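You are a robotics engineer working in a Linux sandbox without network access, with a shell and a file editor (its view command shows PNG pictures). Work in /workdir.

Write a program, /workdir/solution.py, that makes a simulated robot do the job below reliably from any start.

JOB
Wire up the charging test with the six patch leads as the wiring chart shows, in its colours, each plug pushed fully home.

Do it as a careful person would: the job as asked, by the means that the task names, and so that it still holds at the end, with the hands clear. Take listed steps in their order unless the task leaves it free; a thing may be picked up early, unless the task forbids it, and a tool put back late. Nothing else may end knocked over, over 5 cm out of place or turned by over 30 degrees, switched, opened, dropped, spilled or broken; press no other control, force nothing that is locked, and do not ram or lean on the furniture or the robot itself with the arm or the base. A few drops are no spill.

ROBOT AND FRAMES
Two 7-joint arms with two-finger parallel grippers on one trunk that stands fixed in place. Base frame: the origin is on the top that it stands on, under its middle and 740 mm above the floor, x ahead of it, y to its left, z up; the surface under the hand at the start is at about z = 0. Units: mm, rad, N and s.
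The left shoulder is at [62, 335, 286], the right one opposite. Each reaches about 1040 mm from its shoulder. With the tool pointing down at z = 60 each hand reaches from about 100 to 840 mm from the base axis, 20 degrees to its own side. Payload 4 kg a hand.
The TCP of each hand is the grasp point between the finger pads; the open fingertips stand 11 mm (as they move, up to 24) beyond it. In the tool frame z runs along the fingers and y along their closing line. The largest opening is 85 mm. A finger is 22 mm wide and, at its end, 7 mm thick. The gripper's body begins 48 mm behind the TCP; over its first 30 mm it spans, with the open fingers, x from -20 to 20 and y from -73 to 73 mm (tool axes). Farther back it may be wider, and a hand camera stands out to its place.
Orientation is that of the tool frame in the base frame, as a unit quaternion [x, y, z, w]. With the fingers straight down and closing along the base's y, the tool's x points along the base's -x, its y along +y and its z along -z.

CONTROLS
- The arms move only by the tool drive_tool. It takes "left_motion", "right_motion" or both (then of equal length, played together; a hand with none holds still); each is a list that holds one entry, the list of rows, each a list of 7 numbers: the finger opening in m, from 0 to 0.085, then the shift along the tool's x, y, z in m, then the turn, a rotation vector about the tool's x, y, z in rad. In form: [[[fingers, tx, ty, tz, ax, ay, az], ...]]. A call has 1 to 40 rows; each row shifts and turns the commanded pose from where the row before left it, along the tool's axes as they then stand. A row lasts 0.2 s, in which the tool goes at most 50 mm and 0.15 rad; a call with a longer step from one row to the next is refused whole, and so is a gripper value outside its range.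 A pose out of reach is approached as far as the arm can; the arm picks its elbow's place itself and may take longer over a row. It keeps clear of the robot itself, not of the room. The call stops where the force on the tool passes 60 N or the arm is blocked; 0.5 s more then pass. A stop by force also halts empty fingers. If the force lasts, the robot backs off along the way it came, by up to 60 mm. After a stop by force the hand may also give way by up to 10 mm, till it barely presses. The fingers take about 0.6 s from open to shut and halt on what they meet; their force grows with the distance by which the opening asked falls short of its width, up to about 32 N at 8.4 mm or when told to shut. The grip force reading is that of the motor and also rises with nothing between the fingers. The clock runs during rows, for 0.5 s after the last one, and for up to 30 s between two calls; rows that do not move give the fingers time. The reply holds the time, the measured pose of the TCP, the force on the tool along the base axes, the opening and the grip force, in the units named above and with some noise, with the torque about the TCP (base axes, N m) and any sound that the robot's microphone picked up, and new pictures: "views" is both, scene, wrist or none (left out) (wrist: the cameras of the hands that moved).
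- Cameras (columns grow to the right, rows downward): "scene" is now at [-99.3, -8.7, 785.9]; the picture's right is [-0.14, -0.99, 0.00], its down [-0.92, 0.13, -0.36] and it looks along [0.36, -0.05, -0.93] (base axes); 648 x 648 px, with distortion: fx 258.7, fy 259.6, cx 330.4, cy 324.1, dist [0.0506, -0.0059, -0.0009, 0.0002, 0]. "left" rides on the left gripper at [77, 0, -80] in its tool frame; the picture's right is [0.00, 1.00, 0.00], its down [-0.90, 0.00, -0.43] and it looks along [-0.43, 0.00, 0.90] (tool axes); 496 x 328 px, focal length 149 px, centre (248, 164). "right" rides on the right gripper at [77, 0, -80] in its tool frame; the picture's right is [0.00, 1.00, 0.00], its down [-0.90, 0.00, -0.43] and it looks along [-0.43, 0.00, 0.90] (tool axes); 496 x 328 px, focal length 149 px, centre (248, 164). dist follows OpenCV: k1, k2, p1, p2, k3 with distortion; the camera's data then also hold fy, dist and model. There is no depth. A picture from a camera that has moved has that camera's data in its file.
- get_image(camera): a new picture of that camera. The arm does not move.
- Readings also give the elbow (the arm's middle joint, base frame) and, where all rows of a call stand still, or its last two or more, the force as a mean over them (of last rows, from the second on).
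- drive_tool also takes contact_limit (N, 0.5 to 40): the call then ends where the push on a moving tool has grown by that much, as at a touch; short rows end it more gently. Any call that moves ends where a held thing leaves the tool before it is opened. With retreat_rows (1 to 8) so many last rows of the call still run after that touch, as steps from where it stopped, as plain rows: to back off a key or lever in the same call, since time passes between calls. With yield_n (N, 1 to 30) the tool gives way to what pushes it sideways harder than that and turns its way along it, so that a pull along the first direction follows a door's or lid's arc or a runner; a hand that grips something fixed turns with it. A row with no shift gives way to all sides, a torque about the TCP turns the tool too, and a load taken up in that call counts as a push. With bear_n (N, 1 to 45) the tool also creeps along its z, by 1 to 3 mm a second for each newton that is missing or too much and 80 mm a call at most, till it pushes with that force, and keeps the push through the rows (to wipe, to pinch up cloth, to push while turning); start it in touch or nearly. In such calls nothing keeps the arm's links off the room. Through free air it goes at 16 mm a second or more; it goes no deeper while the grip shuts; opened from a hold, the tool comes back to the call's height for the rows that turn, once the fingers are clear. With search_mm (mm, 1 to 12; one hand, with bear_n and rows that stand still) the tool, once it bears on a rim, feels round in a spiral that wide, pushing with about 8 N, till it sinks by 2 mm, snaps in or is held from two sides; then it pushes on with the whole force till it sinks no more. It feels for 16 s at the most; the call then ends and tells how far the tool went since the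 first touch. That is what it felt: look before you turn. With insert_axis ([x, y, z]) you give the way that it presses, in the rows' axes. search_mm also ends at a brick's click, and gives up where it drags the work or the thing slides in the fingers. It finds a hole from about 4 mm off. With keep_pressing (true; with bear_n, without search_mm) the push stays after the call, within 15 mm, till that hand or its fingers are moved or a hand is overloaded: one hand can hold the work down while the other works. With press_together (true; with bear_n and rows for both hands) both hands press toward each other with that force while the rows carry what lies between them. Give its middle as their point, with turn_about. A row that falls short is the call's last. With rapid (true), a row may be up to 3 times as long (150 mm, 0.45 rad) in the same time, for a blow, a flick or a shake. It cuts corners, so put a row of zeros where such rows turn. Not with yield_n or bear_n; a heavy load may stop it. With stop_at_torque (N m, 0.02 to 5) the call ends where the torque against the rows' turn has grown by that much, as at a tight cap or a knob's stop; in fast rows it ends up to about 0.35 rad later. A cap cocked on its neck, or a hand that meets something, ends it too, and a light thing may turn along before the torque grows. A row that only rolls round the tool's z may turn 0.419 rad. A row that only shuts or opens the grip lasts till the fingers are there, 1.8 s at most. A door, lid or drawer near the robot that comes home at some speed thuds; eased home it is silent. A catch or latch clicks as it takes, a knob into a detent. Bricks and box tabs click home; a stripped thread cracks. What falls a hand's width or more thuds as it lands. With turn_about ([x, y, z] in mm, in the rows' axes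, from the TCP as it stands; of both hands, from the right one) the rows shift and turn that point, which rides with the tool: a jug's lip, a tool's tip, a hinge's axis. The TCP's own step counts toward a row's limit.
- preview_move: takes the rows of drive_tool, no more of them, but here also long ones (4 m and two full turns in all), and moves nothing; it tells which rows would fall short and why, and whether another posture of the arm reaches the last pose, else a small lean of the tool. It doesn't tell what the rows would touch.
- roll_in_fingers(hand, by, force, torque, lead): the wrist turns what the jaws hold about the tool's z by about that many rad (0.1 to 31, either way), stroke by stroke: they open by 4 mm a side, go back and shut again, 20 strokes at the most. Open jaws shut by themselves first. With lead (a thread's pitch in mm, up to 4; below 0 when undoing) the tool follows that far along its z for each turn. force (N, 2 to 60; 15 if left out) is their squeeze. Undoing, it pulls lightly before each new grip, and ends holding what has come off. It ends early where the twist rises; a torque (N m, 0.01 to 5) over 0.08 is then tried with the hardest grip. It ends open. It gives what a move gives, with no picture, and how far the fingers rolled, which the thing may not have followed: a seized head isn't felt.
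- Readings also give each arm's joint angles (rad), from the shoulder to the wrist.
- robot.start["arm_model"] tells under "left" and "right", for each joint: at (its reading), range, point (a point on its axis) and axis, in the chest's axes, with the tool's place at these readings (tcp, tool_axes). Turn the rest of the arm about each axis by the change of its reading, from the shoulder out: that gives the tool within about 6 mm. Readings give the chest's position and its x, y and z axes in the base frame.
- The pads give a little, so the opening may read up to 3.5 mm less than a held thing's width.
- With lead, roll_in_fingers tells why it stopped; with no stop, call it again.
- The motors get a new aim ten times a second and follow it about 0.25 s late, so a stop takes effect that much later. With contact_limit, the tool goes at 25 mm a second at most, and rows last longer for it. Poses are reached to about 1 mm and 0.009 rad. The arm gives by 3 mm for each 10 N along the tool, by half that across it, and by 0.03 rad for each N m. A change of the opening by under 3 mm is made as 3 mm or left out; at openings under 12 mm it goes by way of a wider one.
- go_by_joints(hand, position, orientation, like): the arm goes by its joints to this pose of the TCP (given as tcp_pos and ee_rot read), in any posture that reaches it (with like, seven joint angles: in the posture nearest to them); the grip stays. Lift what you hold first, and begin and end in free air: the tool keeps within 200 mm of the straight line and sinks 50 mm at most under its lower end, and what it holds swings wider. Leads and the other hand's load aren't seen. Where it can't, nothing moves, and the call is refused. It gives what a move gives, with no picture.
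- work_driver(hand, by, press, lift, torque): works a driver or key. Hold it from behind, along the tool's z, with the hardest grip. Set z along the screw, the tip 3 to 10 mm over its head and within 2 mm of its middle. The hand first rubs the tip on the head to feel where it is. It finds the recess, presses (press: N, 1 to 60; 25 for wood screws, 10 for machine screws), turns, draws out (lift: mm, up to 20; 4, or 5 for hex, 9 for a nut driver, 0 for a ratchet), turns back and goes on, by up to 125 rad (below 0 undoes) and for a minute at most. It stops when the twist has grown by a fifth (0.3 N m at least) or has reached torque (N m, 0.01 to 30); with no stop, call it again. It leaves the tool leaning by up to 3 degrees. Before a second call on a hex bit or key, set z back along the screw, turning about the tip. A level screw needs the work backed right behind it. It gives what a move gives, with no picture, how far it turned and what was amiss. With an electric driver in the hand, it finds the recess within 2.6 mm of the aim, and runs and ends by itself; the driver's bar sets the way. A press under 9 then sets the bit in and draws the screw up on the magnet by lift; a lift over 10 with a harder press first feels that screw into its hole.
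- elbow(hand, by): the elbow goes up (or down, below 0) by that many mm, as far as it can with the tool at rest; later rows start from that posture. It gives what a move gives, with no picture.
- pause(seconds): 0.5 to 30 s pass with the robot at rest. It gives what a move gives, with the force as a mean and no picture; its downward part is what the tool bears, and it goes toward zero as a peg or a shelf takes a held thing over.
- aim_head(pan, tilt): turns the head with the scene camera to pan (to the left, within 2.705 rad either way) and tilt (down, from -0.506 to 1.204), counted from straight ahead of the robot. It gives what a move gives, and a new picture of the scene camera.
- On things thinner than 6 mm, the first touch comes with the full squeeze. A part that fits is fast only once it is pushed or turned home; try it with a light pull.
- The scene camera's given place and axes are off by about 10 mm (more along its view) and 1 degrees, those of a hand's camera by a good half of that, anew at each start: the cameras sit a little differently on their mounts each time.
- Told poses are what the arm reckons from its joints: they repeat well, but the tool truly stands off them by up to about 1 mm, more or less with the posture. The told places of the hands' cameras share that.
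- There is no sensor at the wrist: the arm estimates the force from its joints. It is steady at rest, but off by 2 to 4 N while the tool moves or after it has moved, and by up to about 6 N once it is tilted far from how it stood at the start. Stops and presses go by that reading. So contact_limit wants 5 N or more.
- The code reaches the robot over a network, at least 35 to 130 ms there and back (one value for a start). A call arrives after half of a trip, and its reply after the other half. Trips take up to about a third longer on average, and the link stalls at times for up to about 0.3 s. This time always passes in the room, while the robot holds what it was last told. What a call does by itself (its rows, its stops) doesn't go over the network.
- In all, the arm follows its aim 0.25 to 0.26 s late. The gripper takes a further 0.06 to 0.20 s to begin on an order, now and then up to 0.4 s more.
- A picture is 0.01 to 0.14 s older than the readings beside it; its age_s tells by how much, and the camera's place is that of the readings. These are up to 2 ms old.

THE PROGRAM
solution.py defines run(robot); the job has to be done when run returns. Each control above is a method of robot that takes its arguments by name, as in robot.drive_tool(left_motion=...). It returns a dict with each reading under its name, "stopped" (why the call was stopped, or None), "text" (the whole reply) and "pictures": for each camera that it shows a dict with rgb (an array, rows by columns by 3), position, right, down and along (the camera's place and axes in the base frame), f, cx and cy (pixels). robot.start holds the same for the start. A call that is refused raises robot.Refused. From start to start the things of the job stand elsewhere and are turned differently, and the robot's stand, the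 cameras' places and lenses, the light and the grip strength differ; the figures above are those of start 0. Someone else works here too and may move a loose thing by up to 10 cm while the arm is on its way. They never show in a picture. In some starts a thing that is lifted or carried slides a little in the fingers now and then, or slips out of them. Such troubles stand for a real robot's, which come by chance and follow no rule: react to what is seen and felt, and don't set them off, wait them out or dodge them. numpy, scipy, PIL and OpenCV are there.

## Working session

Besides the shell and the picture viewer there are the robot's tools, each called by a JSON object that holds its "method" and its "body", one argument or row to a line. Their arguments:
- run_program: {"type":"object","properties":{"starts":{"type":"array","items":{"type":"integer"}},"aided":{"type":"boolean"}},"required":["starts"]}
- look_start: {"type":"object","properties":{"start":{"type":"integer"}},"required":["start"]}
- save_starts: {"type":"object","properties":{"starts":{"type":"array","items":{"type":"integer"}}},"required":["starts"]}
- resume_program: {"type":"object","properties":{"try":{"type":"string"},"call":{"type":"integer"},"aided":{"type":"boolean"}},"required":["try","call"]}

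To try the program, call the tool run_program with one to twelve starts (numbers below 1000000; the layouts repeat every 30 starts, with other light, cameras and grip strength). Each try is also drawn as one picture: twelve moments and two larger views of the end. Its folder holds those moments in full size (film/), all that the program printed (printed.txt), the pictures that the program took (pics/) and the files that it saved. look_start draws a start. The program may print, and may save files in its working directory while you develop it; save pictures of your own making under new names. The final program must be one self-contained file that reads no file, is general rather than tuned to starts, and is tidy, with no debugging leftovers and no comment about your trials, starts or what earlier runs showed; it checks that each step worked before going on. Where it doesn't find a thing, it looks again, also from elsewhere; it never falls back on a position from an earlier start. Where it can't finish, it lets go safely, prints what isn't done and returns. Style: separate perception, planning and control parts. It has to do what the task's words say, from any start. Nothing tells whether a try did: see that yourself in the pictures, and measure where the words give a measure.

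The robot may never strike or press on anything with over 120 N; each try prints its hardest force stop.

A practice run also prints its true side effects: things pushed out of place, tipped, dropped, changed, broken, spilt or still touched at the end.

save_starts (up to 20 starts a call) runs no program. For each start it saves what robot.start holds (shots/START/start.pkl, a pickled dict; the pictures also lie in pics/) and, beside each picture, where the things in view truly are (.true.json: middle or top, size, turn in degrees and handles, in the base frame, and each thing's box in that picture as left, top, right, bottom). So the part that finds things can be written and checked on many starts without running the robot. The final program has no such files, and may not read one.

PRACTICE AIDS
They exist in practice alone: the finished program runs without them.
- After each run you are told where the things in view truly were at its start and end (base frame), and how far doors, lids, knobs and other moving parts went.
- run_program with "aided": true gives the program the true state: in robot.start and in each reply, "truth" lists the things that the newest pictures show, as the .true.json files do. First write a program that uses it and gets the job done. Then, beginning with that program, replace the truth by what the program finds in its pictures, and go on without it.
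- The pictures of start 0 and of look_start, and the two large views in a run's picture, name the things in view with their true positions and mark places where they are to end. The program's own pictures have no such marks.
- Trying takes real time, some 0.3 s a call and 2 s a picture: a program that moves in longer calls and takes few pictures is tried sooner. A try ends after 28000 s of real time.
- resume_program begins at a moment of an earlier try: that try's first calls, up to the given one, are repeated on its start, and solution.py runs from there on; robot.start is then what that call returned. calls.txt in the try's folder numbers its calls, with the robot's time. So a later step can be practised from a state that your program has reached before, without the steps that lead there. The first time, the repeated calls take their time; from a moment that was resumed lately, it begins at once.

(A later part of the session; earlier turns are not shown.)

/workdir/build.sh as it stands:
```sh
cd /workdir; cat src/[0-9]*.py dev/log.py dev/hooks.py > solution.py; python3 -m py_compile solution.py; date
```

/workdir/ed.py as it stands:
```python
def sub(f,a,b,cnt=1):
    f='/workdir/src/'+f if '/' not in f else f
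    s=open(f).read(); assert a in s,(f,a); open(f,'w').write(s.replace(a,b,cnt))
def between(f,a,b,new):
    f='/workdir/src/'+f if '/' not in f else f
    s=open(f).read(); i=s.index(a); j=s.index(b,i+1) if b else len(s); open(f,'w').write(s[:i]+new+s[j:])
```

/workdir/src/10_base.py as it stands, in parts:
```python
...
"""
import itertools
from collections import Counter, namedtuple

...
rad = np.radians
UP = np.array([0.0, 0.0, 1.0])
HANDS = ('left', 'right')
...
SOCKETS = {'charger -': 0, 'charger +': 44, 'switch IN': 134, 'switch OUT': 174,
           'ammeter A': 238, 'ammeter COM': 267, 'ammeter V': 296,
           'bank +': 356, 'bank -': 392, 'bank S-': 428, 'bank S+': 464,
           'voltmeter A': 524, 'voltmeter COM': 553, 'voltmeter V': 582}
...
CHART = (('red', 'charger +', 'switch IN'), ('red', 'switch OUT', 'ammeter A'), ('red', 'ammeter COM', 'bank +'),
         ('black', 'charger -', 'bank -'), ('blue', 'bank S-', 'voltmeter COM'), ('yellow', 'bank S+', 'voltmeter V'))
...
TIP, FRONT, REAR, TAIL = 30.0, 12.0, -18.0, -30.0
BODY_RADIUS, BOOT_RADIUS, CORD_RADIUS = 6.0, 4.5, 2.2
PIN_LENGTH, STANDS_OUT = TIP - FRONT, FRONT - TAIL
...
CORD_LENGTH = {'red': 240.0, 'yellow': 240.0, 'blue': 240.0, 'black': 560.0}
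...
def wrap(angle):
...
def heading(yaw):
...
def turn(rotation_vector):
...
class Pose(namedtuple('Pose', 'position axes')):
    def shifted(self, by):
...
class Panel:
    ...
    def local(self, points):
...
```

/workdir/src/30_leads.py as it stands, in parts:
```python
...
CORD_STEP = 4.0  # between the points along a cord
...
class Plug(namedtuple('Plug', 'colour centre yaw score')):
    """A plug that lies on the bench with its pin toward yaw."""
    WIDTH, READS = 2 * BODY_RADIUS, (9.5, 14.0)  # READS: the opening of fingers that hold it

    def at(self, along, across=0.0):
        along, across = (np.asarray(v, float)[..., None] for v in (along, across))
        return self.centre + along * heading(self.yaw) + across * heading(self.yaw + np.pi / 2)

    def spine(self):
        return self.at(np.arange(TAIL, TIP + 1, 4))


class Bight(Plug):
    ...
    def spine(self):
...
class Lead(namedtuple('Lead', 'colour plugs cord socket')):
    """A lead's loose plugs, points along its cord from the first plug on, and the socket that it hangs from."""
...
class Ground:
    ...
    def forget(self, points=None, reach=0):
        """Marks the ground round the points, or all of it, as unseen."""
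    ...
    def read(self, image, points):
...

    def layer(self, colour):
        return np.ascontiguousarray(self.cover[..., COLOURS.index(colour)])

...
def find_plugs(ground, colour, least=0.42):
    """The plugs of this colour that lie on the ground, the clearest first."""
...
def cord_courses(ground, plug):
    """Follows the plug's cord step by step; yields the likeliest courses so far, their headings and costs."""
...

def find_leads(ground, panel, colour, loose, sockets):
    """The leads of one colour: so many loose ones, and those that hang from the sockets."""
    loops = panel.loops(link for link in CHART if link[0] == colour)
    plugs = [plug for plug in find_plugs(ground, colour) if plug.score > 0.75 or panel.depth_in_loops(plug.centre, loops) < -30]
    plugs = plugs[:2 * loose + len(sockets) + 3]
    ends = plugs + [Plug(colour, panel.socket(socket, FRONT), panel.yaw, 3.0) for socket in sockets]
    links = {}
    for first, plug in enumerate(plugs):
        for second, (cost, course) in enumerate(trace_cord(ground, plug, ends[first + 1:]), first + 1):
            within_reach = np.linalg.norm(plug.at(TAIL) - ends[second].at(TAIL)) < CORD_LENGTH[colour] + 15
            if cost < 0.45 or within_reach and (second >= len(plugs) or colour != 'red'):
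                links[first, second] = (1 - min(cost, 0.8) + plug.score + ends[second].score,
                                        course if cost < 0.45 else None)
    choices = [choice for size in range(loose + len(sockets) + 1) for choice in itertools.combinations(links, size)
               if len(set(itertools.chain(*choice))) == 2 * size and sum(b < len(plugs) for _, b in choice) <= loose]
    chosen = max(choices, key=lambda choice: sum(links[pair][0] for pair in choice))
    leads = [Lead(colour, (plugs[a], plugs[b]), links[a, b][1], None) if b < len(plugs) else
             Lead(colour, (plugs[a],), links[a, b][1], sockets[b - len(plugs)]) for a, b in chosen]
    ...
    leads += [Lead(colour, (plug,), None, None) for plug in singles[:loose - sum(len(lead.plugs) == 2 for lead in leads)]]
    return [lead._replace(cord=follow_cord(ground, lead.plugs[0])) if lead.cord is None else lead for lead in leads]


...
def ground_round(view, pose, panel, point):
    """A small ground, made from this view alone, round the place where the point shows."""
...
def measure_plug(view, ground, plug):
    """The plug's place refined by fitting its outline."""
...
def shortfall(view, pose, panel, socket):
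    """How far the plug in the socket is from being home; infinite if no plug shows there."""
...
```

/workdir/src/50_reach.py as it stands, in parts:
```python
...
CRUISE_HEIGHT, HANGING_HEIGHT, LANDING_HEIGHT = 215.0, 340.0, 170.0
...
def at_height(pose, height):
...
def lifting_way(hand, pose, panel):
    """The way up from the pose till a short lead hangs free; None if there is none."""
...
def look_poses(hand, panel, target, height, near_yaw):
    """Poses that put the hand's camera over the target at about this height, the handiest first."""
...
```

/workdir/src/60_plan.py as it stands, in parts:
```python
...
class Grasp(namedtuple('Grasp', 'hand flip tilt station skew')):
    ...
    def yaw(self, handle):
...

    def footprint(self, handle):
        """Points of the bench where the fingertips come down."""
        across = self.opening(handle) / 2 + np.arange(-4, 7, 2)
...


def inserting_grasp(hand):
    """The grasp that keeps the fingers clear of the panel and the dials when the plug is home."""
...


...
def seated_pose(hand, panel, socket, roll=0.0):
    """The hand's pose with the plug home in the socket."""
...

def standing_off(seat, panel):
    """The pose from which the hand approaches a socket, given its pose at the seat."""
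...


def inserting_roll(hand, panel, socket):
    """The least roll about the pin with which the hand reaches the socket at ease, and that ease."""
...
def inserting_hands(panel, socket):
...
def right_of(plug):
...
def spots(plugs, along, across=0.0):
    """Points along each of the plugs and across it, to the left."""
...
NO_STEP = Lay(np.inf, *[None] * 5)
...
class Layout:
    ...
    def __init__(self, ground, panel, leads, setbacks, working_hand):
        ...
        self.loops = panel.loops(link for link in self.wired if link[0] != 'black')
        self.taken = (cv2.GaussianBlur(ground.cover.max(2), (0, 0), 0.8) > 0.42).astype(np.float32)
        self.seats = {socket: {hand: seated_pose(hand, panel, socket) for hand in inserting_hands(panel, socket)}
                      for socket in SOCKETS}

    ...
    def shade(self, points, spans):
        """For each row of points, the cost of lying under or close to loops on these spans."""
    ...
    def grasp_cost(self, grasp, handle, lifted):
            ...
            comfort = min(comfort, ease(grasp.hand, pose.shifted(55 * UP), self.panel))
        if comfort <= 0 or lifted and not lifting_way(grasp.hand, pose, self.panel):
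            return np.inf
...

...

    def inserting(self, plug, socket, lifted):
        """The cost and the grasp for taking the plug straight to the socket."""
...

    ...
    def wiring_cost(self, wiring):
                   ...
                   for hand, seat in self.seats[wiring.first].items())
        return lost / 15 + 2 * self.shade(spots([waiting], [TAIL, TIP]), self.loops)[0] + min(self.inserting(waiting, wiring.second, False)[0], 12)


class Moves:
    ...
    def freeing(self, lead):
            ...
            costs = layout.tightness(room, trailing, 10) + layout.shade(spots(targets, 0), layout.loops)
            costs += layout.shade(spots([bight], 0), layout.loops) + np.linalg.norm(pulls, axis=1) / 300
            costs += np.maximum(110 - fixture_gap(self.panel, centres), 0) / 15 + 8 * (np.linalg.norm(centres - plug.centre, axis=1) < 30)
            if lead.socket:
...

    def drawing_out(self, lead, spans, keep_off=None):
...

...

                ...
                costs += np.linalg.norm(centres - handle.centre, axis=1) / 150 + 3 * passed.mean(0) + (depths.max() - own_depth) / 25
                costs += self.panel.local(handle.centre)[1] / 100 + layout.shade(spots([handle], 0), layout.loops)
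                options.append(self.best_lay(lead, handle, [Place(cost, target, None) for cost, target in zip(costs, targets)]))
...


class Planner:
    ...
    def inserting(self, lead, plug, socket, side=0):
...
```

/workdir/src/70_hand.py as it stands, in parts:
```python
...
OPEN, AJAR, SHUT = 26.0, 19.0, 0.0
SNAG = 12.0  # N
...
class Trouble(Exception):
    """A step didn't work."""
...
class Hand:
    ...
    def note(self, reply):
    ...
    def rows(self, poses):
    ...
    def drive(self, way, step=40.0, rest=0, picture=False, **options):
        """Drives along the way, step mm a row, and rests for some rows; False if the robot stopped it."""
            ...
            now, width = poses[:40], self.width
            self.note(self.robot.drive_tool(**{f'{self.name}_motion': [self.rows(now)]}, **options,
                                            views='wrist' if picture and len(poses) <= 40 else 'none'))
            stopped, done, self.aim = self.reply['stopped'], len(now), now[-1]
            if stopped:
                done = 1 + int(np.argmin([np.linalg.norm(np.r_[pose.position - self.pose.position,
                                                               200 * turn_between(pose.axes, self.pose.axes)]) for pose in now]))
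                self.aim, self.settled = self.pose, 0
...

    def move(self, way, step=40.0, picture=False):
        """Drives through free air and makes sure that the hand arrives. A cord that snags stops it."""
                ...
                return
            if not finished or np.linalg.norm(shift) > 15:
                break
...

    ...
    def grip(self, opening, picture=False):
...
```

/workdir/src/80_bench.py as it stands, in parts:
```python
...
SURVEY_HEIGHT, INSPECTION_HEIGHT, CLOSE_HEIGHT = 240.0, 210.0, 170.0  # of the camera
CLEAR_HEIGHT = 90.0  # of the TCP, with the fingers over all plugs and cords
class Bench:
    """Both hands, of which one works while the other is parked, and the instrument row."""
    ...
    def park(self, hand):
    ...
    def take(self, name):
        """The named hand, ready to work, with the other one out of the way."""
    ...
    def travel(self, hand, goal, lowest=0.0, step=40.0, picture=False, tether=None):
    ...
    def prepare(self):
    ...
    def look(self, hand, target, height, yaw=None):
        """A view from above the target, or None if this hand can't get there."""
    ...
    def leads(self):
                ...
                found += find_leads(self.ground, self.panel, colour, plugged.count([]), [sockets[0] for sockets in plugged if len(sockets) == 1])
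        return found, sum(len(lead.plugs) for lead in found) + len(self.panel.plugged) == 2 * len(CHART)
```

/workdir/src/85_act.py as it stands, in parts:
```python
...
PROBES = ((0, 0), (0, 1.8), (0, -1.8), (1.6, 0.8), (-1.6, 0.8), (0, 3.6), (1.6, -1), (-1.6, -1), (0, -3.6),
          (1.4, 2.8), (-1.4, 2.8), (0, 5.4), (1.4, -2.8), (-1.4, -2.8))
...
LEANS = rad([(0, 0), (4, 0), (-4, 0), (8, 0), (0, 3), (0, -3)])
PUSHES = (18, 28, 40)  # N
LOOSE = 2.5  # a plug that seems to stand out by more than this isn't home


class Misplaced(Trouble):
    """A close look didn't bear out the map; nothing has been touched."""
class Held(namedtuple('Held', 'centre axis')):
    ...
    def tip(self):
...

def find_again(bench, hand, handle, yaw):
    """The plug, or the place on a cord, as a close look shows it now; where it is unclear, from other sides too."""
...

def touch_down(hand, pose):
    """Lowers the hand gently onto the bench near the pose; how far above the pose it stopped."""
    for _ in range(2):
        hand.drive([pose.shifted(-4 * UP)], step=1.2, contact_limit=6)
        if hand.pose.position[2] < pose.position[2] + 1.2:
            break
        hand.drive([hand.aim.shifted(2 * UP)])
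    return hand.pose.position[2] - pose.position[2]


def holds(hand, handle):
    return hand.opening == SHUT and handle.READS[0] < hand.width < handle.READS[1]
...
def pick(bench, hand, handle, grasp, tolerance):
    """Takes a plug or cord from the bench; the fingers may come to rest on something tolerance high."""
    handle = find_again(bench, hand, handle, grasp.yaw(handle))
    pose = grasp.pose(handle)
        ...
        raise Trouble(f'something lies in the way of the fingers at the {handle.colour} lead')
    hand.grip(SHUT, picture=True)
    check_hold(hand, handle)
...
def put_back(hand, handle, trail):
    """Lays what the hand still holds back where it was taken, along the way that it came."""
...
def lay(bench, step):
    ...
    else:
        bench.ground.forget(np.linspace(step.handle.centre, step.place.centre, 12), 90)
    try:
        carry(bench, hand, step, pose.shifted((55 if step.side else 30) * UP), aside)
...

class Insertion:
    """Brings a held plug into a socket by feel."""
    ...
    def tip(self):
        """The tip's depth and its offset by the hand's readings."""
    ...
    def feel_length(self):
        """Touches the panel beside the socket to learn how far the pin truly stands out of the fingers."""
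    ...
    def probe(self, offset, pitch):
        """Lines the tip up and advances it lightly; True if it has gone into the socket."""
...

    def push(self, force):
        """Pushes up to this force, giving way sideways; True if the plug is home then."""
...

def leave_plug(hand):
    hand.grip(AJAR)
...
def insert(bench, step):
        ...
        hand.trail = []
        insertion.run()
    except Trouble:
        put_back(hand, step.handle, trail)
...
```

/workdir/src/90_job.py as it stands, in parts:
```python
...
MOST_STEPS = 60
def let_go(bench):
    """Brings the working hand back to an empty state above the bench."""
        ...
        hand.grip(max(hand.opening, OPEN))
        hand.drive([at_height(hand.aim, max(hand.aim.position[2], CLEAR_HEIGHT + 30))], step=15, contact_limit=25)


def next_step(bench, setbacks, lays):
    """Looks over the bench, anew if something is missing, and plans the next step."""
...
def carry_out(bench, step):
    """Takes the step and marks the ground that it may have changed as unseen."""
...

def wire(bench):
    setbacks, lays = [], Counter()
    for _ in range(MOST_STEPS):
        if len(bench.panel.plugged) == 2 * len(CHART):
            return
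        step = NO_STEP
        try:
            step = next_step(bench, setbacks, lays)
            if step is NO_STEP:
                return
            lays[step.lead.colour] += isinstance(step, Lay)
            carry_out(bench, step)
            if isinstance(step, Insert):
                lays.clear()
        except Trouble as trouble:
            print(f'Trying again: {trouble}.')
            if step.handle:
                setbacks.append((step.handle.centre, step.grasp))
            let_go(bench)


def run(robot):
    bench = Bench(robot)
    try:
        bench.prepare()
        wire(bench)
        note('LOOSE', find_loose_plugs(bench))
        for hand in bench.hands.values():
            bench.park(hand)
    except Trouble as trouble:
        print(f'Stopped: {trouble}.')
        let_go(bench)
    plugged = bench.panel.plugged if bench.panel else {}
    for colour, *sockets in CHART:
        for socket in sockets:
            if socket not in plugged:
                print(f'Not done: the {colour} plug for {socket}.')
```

View /workdir/view/b.png

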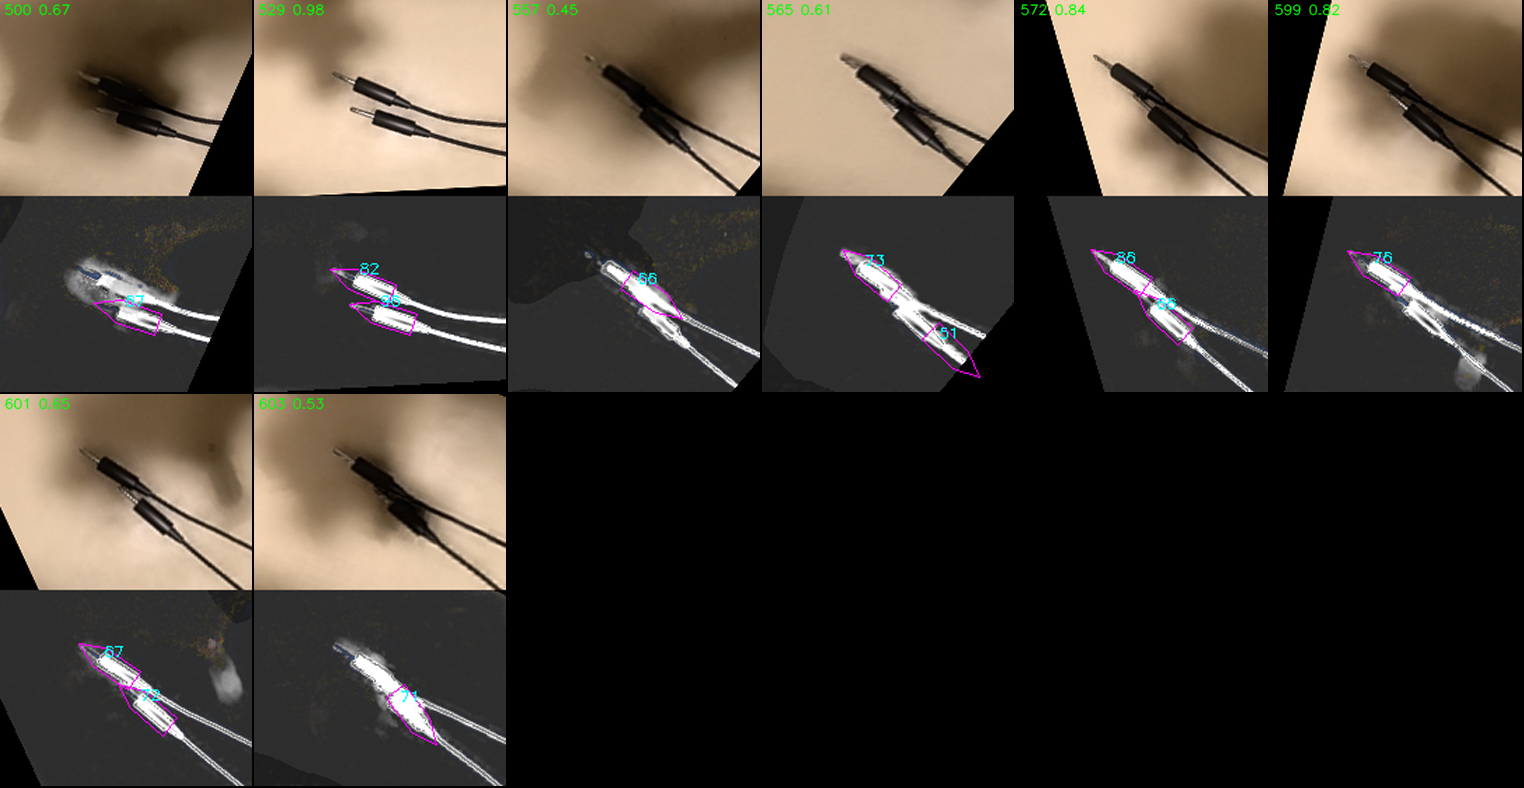

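```bash
cd /workdir && cat > /tmp/e.py <<'EOF'
from ed import *
# ---- perception: guessed plug at the end of a hanging cord
sub('30_leads.py','''    """A plug that lies on the bench with its pin toward yaw."""''','''    """A plug that lies on the bench with its pin toward yaw. With a score of 0 it wasn't seen, only its cord."""''')
sub('30_leads.py','''def find_leads(''','''def guess_lead(ground, plugged, socket):
    """The lead that hangs from a socket, by its cord alone."""
    steps = int(CORD_LENGTH[plugged.colour] / CORD_STEP)
    courses, angles, _ = next(itertools.islice(cord_courses(ground, plugged), steps, None))
    plug = Plug(plugged.colour, (courses[0, -1] - TAIL * heading(angles[0])) * [1, 1, 0] + BODY_RADIUS * UP, wrap(angles[0]), 0.0)
    return Lead(plug.colour, (plug,), courses[0, ::-1] * [1, 1, 0] + plug.centre * UP, socket)


def find_leads(''')
sub('30_leads.py','''    return [lead._replace(cord=follow_cord''','''    leads += [guess_lead(ground, end, socket) for end, socket in zip(ends[len(plugs):], sockets)
              if socket not in [lead.socket for lead in leads]]
    return [lead._replace(cord=follow_cord''')
sub('80_bench.py','''        return found, sum(len(lead.plugs) for lead in found) + len(self.panel.plugged) == 2 * len(CHART)''',
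'''        return found, sum(plug.score > 0 for lead in found for plug in lead.plugs) + len(self.panel.plugged) == 2 * len(CHART)''')
sub('30_leads.py','''    def layer(self, colour):''','''    def taken(self):
        """1 where something lies, 0 elsewhere."""
        return (cv2.GaussianBlur(self.cover.max(2), (0, 0), 0.8) > 0.42).astype(np.float32)

    def layer(self, colour):''')
# ---- planning
between('60_plan.py','    def footprint(','def inserting_grasp','''    def offsets(self, handle, ground, taken):
        """The sideways offsets at which the fingers can come down round the handle, the least crowded first.

        The crowding is what else lies under or between the fingers: 0 if nothing, 1 for about a cord.
        """
        reach, rated = self.opening(handle) / 2 + 7, []
        for offset in (0, -4.5, 4.5):
            fingers = handle._replace(centre=handle.at(self.station, offset), yaw=self.yaw(handle))
            points = fingers.at(*np.meshgrid(np.arange(-12, 13, 2), np.linspace(-reach, reach, int(reach) + 1)))
            beside = np.abs((points - handle.centre) @ right_of(handle)) > handle.WIDTH / 2 + 2.5
            rated.append((ground.read(taken, points[beside]).sum() / 10 + abs(offset) / 40, offset))
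        return sorted(rated)


''')
sub('60_plan.py','''        self.taken = (cv2.GaussianBlur(ground.cover.max(2), (0, 0), 0.8) > 0.42).astype(np.float32)
''','''        pins = [plug.at(np.arange(FRONT, TIP, 2)) for lead in leads for plug in lead.plugs]
        self.taken = np.maximum(ground.taken(), ground.near(pins, 2))
''')
between('60_plan.py','        if comfort <= 0 or lifted and','    def inserting(self, plug, socket, lifted)','''        if comfort <= 0 or handle.score == 0 or lifted and not lifting_way(grasp.hand, pose, self.panel):
            return np.inf
        failed = sum(3 + 3 * (grasp == tried) for centre, tried in self.setbacks if np.linalg.norm(centre - handle.centre) < 12)
        risk = 2 * self.shade(spots([handle], 0), self.loops)[0] + 10 * max(0.7 - handle.score, 0)
        return 2 * (1 - comfort) + failed + risk + 0.4 * (grasp.hand != self.working_hand)

    def crowding(self, grasp, handle):
        return grasp.offsets(handle, self.ground, self.taken)[0][0]

''')
sub('60_plan.py','''            costs += layout.shade(spots([bight], 0), layout.loops) + np.linalg.norm(pulls, axis=1) / 300
''','''            costs += np.linalg.norm(pulls, axis=1) / 300
''')
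sub('60_plan.py','''costs += self.panel.local(handle.centre)[1] / 100 + layout.shade(spots([handle], 0), layout.loops)''','''costs += self.panel.local(handle.centre)[1] / 100''')
sub('60_plan.py','''return lost / 15 + 2 * self.shade(spots([waiting], [TAIL, TIP]), self.loops)[0] + min(''','''return lost / 15 + self.shade(spots([waiting], [TAIL, TIP]), self.loops)[0] + min(''')
sub('60_plan.py','''def standing_off(''','''def pressing_pose(hand, panel, socket, short):
    """The hand's pose with its fingers beside the boot of a plug that is so far short of home."""
    seat = seated_pose(hand, panel, socket, inserting_roll(hand, panel, socket)[0])
    return seat.shifted(8 * seat.axes[:, 2] - (28.5 + short) * panel.inward)


def standing_off(''')
# ---- hand
sub('70_hand.py','''            self.note(self.robot.drive_tool(**{f'{self.name}_motion': [self.rows(now)]}, **options,
                                            views='wrist' if picture and len(poses) <= 40 else 'none'))
''','''            try:
                self.note(self.robot.drive_tool(**{f'{self.name}_motion': [self.rows(now)]}, **options,
                                                views='wrist' if picture and len(poses) <= 40 else 'none'))
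            except self.robot.Refused as refusal:
                raise Trouble(f'the {self.name} hand refused a move ({refusal})') from refusal
''')
sub('70_hand.py','''            if not finished or np.linalg.norm(shift) > 15:''','''            if not finished or np.linalg.norm(shift) > 15 or np.linalg.norm(self.force) > SNAG:''')
# ---- act
between('85_act.py','def find_again(','def touch_down','''def find_on(view, ground, handle):
    """The plug, or the place on a cord, as this view shows it close to where it was thought to be, or None."""
    if isinstance(handle, Bight):
        across = np.arange(-8, 9)
        cover = ground.read(ground.layer(handle.colour), handle.at(*np.meshgrid(np.arange(-6, 7, 2), across))).mean(1)
        return handle._replace(centre=handle.at(0, across[cover.argmax()])) if cover.max() > 0.25 else None
    plugs = (measure_plug(view, ground, plug) for plug in find_plugs(ground, handle.colour) if np.linalg.norm(plug.centre - handle.centre) < 14)
    return next((plug for plug in plugs if np.linalg.norm(plug.centre - handle.centre) < 10 and abs(wrap(plug.yaw - handle.yaw)) < 0.4), None)


def find_again(bench, hand, handle, yaw):
    """The handle and the ground round it by a close look; where that is unclear, from other sides too."""
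    sightings = []
    for swing, higher in ((0, 0), (1.2, 45), (-1.2, 45), (2.6, 45)):
        view = bench.look(hand, handle.centre, CLOSE_HEIGHT + higher, yaw + swing)
        if view is not None:
            ground = ground_round(view, hand.pose, bench.panel, handle.centre)
            found = find_on(view, ground, handle)
            sightings += [(found, ground)] if found else []
            if found.score > 0.8 if found else ground.read(ground.layer(handle.colour), handle.spine()).mean() < 0.15:
                break
    if not sightings:
        raise Misplaced(f'the {handle.colour} lead does not lie as was thought')
    return max(sightings, key=lambda sighting: sighting[0].score)


''')
between('85_act.py','def touch_down','def holds','''def touch_down(hand, pose):
    """Lowers the hand gently onto the bench near the pose; how far above the pose it stopped."""
    for again in (False, True):
        hand.drive([hand.aim.shifted(2 * UP)] * again + [pose.shifted(-4 * UP)], step=1.2, contact_limit=6)
        if hand.pose.position[2] < pose.position[2] + 1.2:
            break
    return hand.pose.position[2] - pose.position[2]


''')
between('85_act.py','    handle = find_again(','    hand.grip(SHUT, picture=True)','''    handle, ground = find_again(bench, hand, handle, grasp.yaw(handle))
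    poses = [grasp.pose(handle._replace(centre=handle.at(0, offset))) for _, offset in grasp.offsets(handle, ground, ground.taken())]
    hand.grip(grasp.opening(handle))
    bench.travel(hand, poses[0].shifted(45 * UP))
    for pose in poses:
        hand.move([at_height(hand.aim, pose.position[2] + 16), pose.shifted(16 * UP)], step=15)
        if touch_down(hand, pose) < tolerance:
            break
    else:
        raise Trouble(f'something lies in the way of the fingers at the {handle.colour} lead')
''')
sub('85_act.py','''        bench.ground.forget(np.linspace(step.handle.centre, step.place.centre, 12), 90)
''','''        bench.ground.forget(np.linspace(step.lead.spine()[::4], step.lead.spine()[::4] + step.place.centre - step.handle.centre, 6), 70)
''')
between('85_act.py','    def push(self, force):','def leave_plug','''    def enter(self, pitch):
        """Pushes a pin that has found the socket on as far as a light push takes it; True if it is home then."""
        offset = self.tip()[1]
        for more_pitch, swing in LEANS:
            self.hand.drive([self.pose(min(self.tip()[0], 5), offset, pitch + more_pitch, swing)], step=2)
            snapped = push(self.hand, self.panel, LIGHT_PUSH)
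            note('   push', *self.tip(), snapped, self.hand.width)
            if snapped or self.tip()[0] > 10:
                return snapped and abs(self.tip()[0] - PIN_LENGTH) < 1.2
        raise Trouble('the pin jams in the socket')

    def run(self):
        """Leaves the plug in its socket, home (True) or not yet; if it can't, it draws the plug back."""
        try:
            self.feel_length()
            for offset in PROBES:
                pitch = np.sign(offset[1]) * max(abs(offset[1]) - 1, 0) / 22
                if self.probe(offset, pitch):
                    return self.enter(pitch)
            raise Trouble('the pin did not find the socket')
        except Trouble:
            self.hand.drive([self.hand.pose.shifted(-(self.tip()[0] + 30) * self.panel.inward)], step=3)
            raise


def press_home(hand, panel, pose):
    """Takes a plug by its boot, so that the fingers bear on the back of its body, and pushes it home."""
    hand.grip(AJAR)
    if not hand.drive([pose], step=6, contact_limit=SNAG):
        return False
    hand.grip(SHUT)
    note('   boot', hand.width)
    return BOOT_READS[0] < hand.width < BOOT_READS[1] and any(push(hand, panel, force) for force in FIRM_PUSHES)


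''')
sub('85_act.py','class Insertion:','''def push(hand, panel, force):
    """Pushes toward the panel up to this force, giving way sideways; True if a plug snaps home."""
    heard = len(hand.sounds)
    if hand.drive([hand.aim.shifted(58 * panel.inward)], step=1.0, contact_limit=force, yield_n=2):
        hand.drive([hand.pose], step=10)
    note('   pushed', force, np.array(panel.local(hand.pose.position)), hand.sounds[heard:], hand.width)
    return 'snap' in hand.sounds[heard:]


class Insertion:''')
sub('85_act.py','PUSHES = (18, 28, 40)  # N\nLOOSE = 2.5  # a plug that seems to stand out by more than this isn\'t home\n',
 'LIGHT_PUSH, FIRM_PUSHES = 18, (33, 40)  # N; a plug that is held by its body slips under a firm push\nBOOT_READS = (4.5, 14.0)\nLOOSE = 1.4  # a plug that seems to stand out farther than the others by more than this isn\'t home\n')
between('85_act.py','        insertion.run()\n',None,'''        home = insertion.run()
    except Trouble:
        put_back(hand, step.handle, trail)
        raise
    panel.plugged[step.socket] = step.handle.colour
    if not home:
        depth, (sideways, _) = insertion.tip()
        pose = pressing_pose(hand.name, panel, step.socket, max(PIN_LENGTH - depth, 4.5))
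        home = press_home(hand, panel, pose.shifted(sideways * panel.along))
    leave_plug(hand)
    if not home:
        secure(bench, [step.socket])


def find_loose_plugs(bench, sockets):
    """Those of the sockets whose plug isn't home in any of three views, each with how far it is from home."""
    panel, found = bench.panel, {socket: [] for socket in SOCKETS if socket in sockets}

    def doubtful(views):
        usual = np.median([0, 0] + [shorts[0] for shorts in found.values() if shorts and shorts[0] < 3])
        return [socket for socket, shorts in found.items() if len(shorts) in views and min(shorts, default=np.inf) > usual + LOOSE]

    for views, (aside, out) in enumerate(((20, 45), (-15, 55), (0, 35))):
        for name in sorted(HANDS, key=lambda name: bench.hands[name].parked):
            for socket in doubtful([views]):
                target = panel.at(SOCKETS[socket] + aside, out)
                if socket in doubtful([views]) and look_poses(name, panel, target, INSPECTION_HEIGHT, 0):
                    hand = bench.take(name)
                    view = bench.look(hand, target, INSPECTION_HEIGHT, panel.yaw + np.pi)
                    for near in doubtful([views]) if view else ():
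                        if abs(SOCKETS[near] - SOCKETS[socket] - aside) < 55:
                            found[near].append(shortfall(view, hand.pose, panel, near))
    return {socket: np.median(found[socket]) for socket in doubtful([2, 3])}


def reseat(bench, socket, short):
    hand = bench.take(inserting_hands(bench.panel, socket)[0])
    pose = pressing_pose(hand.name, bench.panel, socket, short + 1)
    hand.grip(AJAR)
    bench.travel(hand, pose.shifted(-55 * pose.axes[:, 2]), CLEAR_HEIGHT)
    press_home(hand, bench.panel, pose)
    leave_plug(hand)


def secure(bench, sockets):
    """Looks at the plugs in these sockets, presses home those that stand out, and returns any that still do."""
    for last_look in (False, False, True):
        loose = find_loose_plugs(bench, sockets)
        note('LOOSE', loose)
        sockets = [socket for socket in loose if loose[socket] < PIN_LENGTH]
        for socket in loose:
            if socket not in sockets:
                del bench.panel.plugged[socket]
                bench.ground.forget()
            elif not last_look:
                reseat(bench, socket, loose[socket])
    return sockets


def come_clear(hand):
    """Raises the empty hand gently. If a cord has caught a finger, gives it slack and turns out of it."""
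    for twist in rad([50, -100, 50, 0]):
        if hand.drive([at_height(hand.aim, max(hand.aim.position[2], CRUISE_HEIGHT))], step=15, contact_limit=8):
            return
        slack = at_height(hand.aim, max(hand.aim.position[2] - 70, 45))
        hand.drive([slack, Pose(slack.position, turn(twist * UP) @ slack.axes)], step=15, contact_limit=SNAG)
        for opening in (2 * OPEN, AJAR):
            hand.grip(opening)
    raise Trouble(f'the {hand.name} hand is caught')
''')
# ---- job
sub('90_job.py','''        hand.drive([at_height(hand.aim, max(hand.aim.position[2], CLEAR_HEIGHT + 30))], step=15, contact_limit=25)
''','''        come_clear(hand)
''')
between('90_job.py','def wire(bench)',None,'''def wire(bench):
    """Works until all is wired or nothing more can be done; returns the sockets whose plug isn't home."""
    setbacks, lays, pops = [], Counter(), 0
    for _ in range(MOST_STEPS):
        step, heard = NO_STEP, sum(hand.sounds.count('pop') for hand in bench.hands.values())
        try:
            if heard > pops or len(bench.panel.plugged) == 2 * len(CHART):
                pops, loose = heard, secure(bench, bench.panel.plugged)
                if len(bench.panel.plugged) == 2 * len(CHART):
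                    return loose
            step = next_step(bench, setbacks, lays)
            if step is NO_STEP:
                break
            lays[step.lead.colour] += isinstance(step, Lay)
            carry_out(bench, step)
            if isinstance(step, Insert):
                lays.clear()
        except Trouble as trouble:
            print(f'Trying again: {trouble}.')
            if step.handle:
                setbacks.append((step.handle.centre, step.grasp))
            let_go(bench)
    return secure(bench, bench.panel.plugged)


def run(robot):
    bench, loose = Bench(robot), []
    try:
        bench.prepare()
        loose = wire(bench)
        for hand in bench.hands.values():
            bench.park(hand)
    except Trouble as trouble:
        print(f'Stopped: {trouble}.')
        with contextlib.suppress(Trouble):
            let_go(bench)
    plugged = bench.panel.plugged if bench.panel else {}
    for colour, *sockets in CHART:
        for socket in sockets:
            if socket not in plugged or socket in loose:
                print(f'Not done: the {colour} plug for {socket} is not home.')
''')
sub('10_base.py','import itertools\n','import contextlib\nimport itertools\n')
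EOF
python3 /tmp/e.py && bash build.sh && python3 replan.py 020_start17:18 020_start17:19 020_start17:21 020_start17:39 020_start17:40 020_start4:15
```

```text
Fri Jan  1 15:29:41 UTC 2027
020_start17:18 True 0.1+0.7s Lay 5.8 black(39,225,66) right/0/24/0 -> black(-20,95,25) s0
020_start17:19 True 0.1+3.4s Lay 10.6 black(37,223,68) right/0/24/0 -> black(-20,95,25) s0
020_start17:21 True 0.1+0.7s Insert 8.9 black(89,271,-134) right/0/22/0 -> charger - s0
020_start17:39 False 0.1+0.3s Lay 14.7 black~(326,177,174) left/0/0/0 -> black~(456,252,174) s0
020_start17:40 True 0.4+0.5s Insert 12.5 black(346,87,-18) right/0/22/0 -> charger - s0
020_start4:15 True 0.1+0.7s Insert 0.9 black(185,247,72) left/0/22/0 -> bank - s0
```

View /workdir/view/a.png

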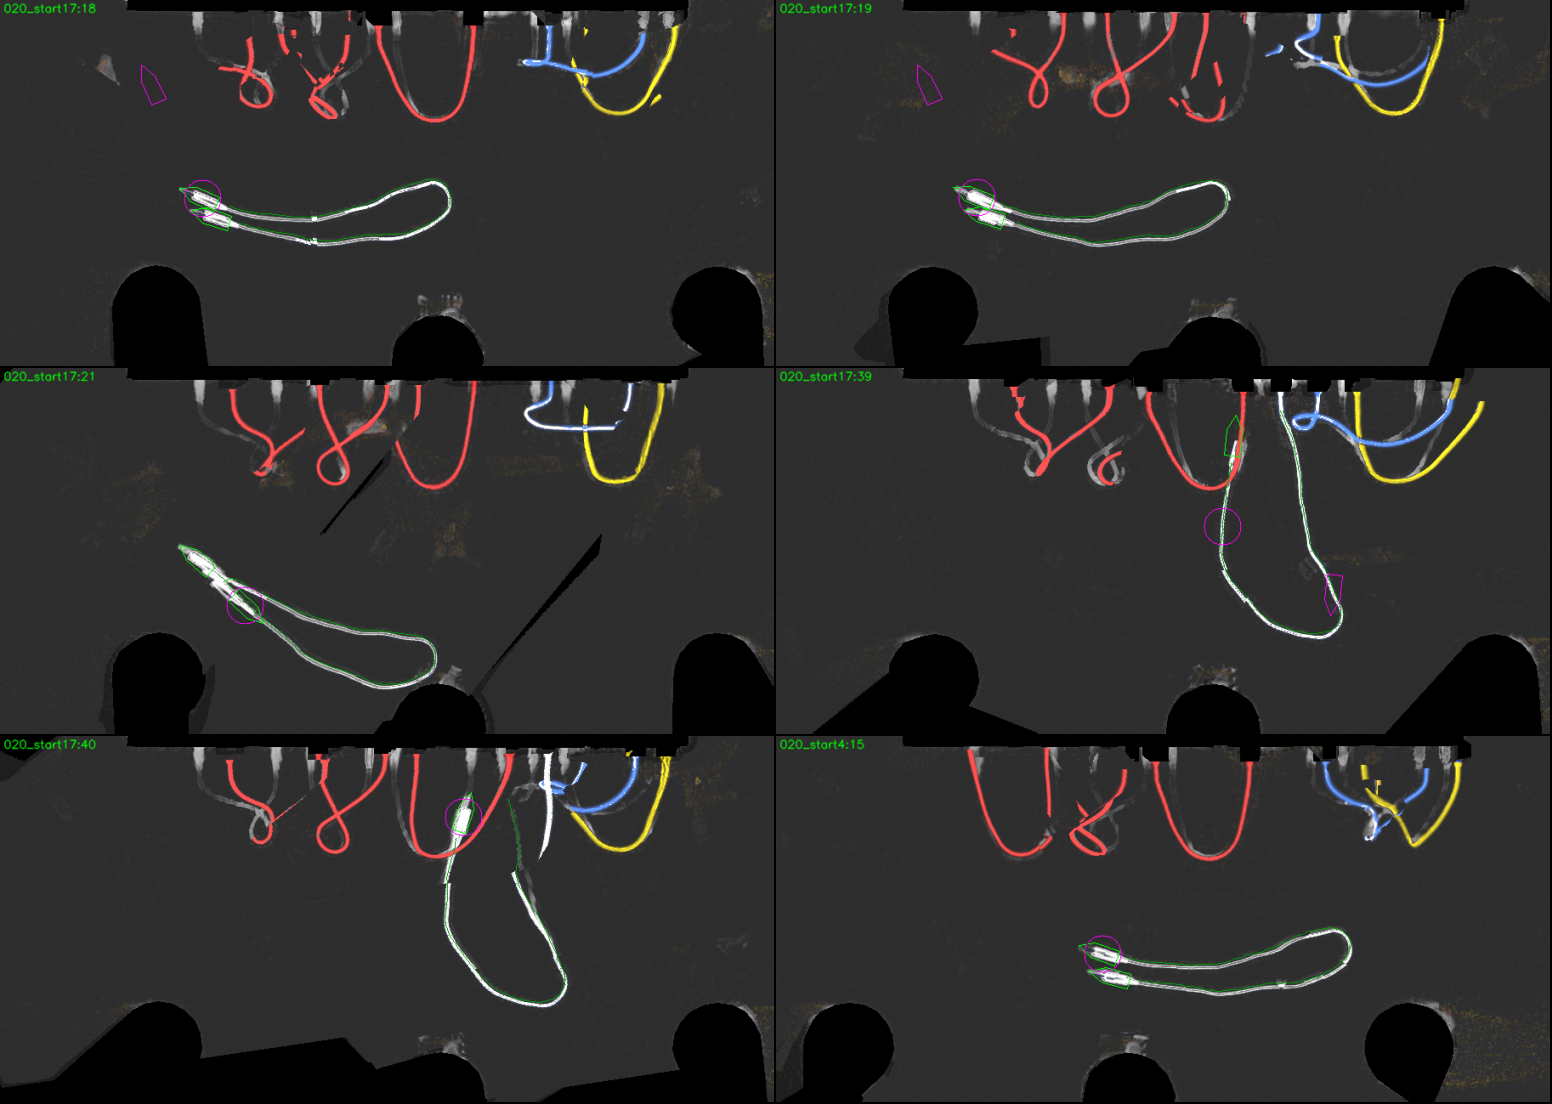

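```bash
cd /workdir && python3 - <<'EOF'
from ed import *
sub('60_plan.py','risk = 2 * self.shade(','risk = 3 * self.shade(')
EOF
python3 replan.py 020_start17:40 020_start17:9 020_start12:14 020_start2:1 020_start26:1; bash build.sh; cp -r src old/src_v4
cat > nt.sh <<'EOF'
grep -v -e probe -e '   face' -e '   held' -e '  short' -e '  push' -e '  boot' -e 'no way' runs/$1/notes.txt | cut -c1-${2:-120}
EOF
cat > sumr.sh <<'EOF'
for d in runs/$1_start*; do n=$d/notes.txt; echo "$(basename $d) $(tail -1 $n) plans $(grep -c PLAN $n) lays $(grep -c ' Lay ' $n) boots $(grep -c boot $n) troubles $(grep TROUBLE $n | grep -vc 'no way') noway $(grep -c 'no way' $n) stops $(grep -c STOP $n) loose $(grep LOOSE $n | grep -vc '{}')"; done
EOF
```

```text
020_start17:40 True 0.4+0.5s Lay 14.7 black~(327,186,176) left/0/0/0 -> black~(457,261,176) s0
020_start17:9 True 0.6+0.3s Lay 16.4 blue~(610,90,156) left/0/-12/0 -> blue~(684,178,156) s0
020_start12:14 True 0.2+0.0s Insert 1.3 blue(355,30,12) left/0/22/0 -> voltmeter COM s0
020_start2:1 True 0.5+0.1s Insert 0.6 red(149,81,-68) right/0/22/0 -> ammeter A s-1
020_start26:1 True 0.5+3.8s Lay 16.7 red(329,89,126) left/0/-24/0 -> red(276,165,-0) s-1
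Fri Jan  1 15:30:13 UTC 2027
```

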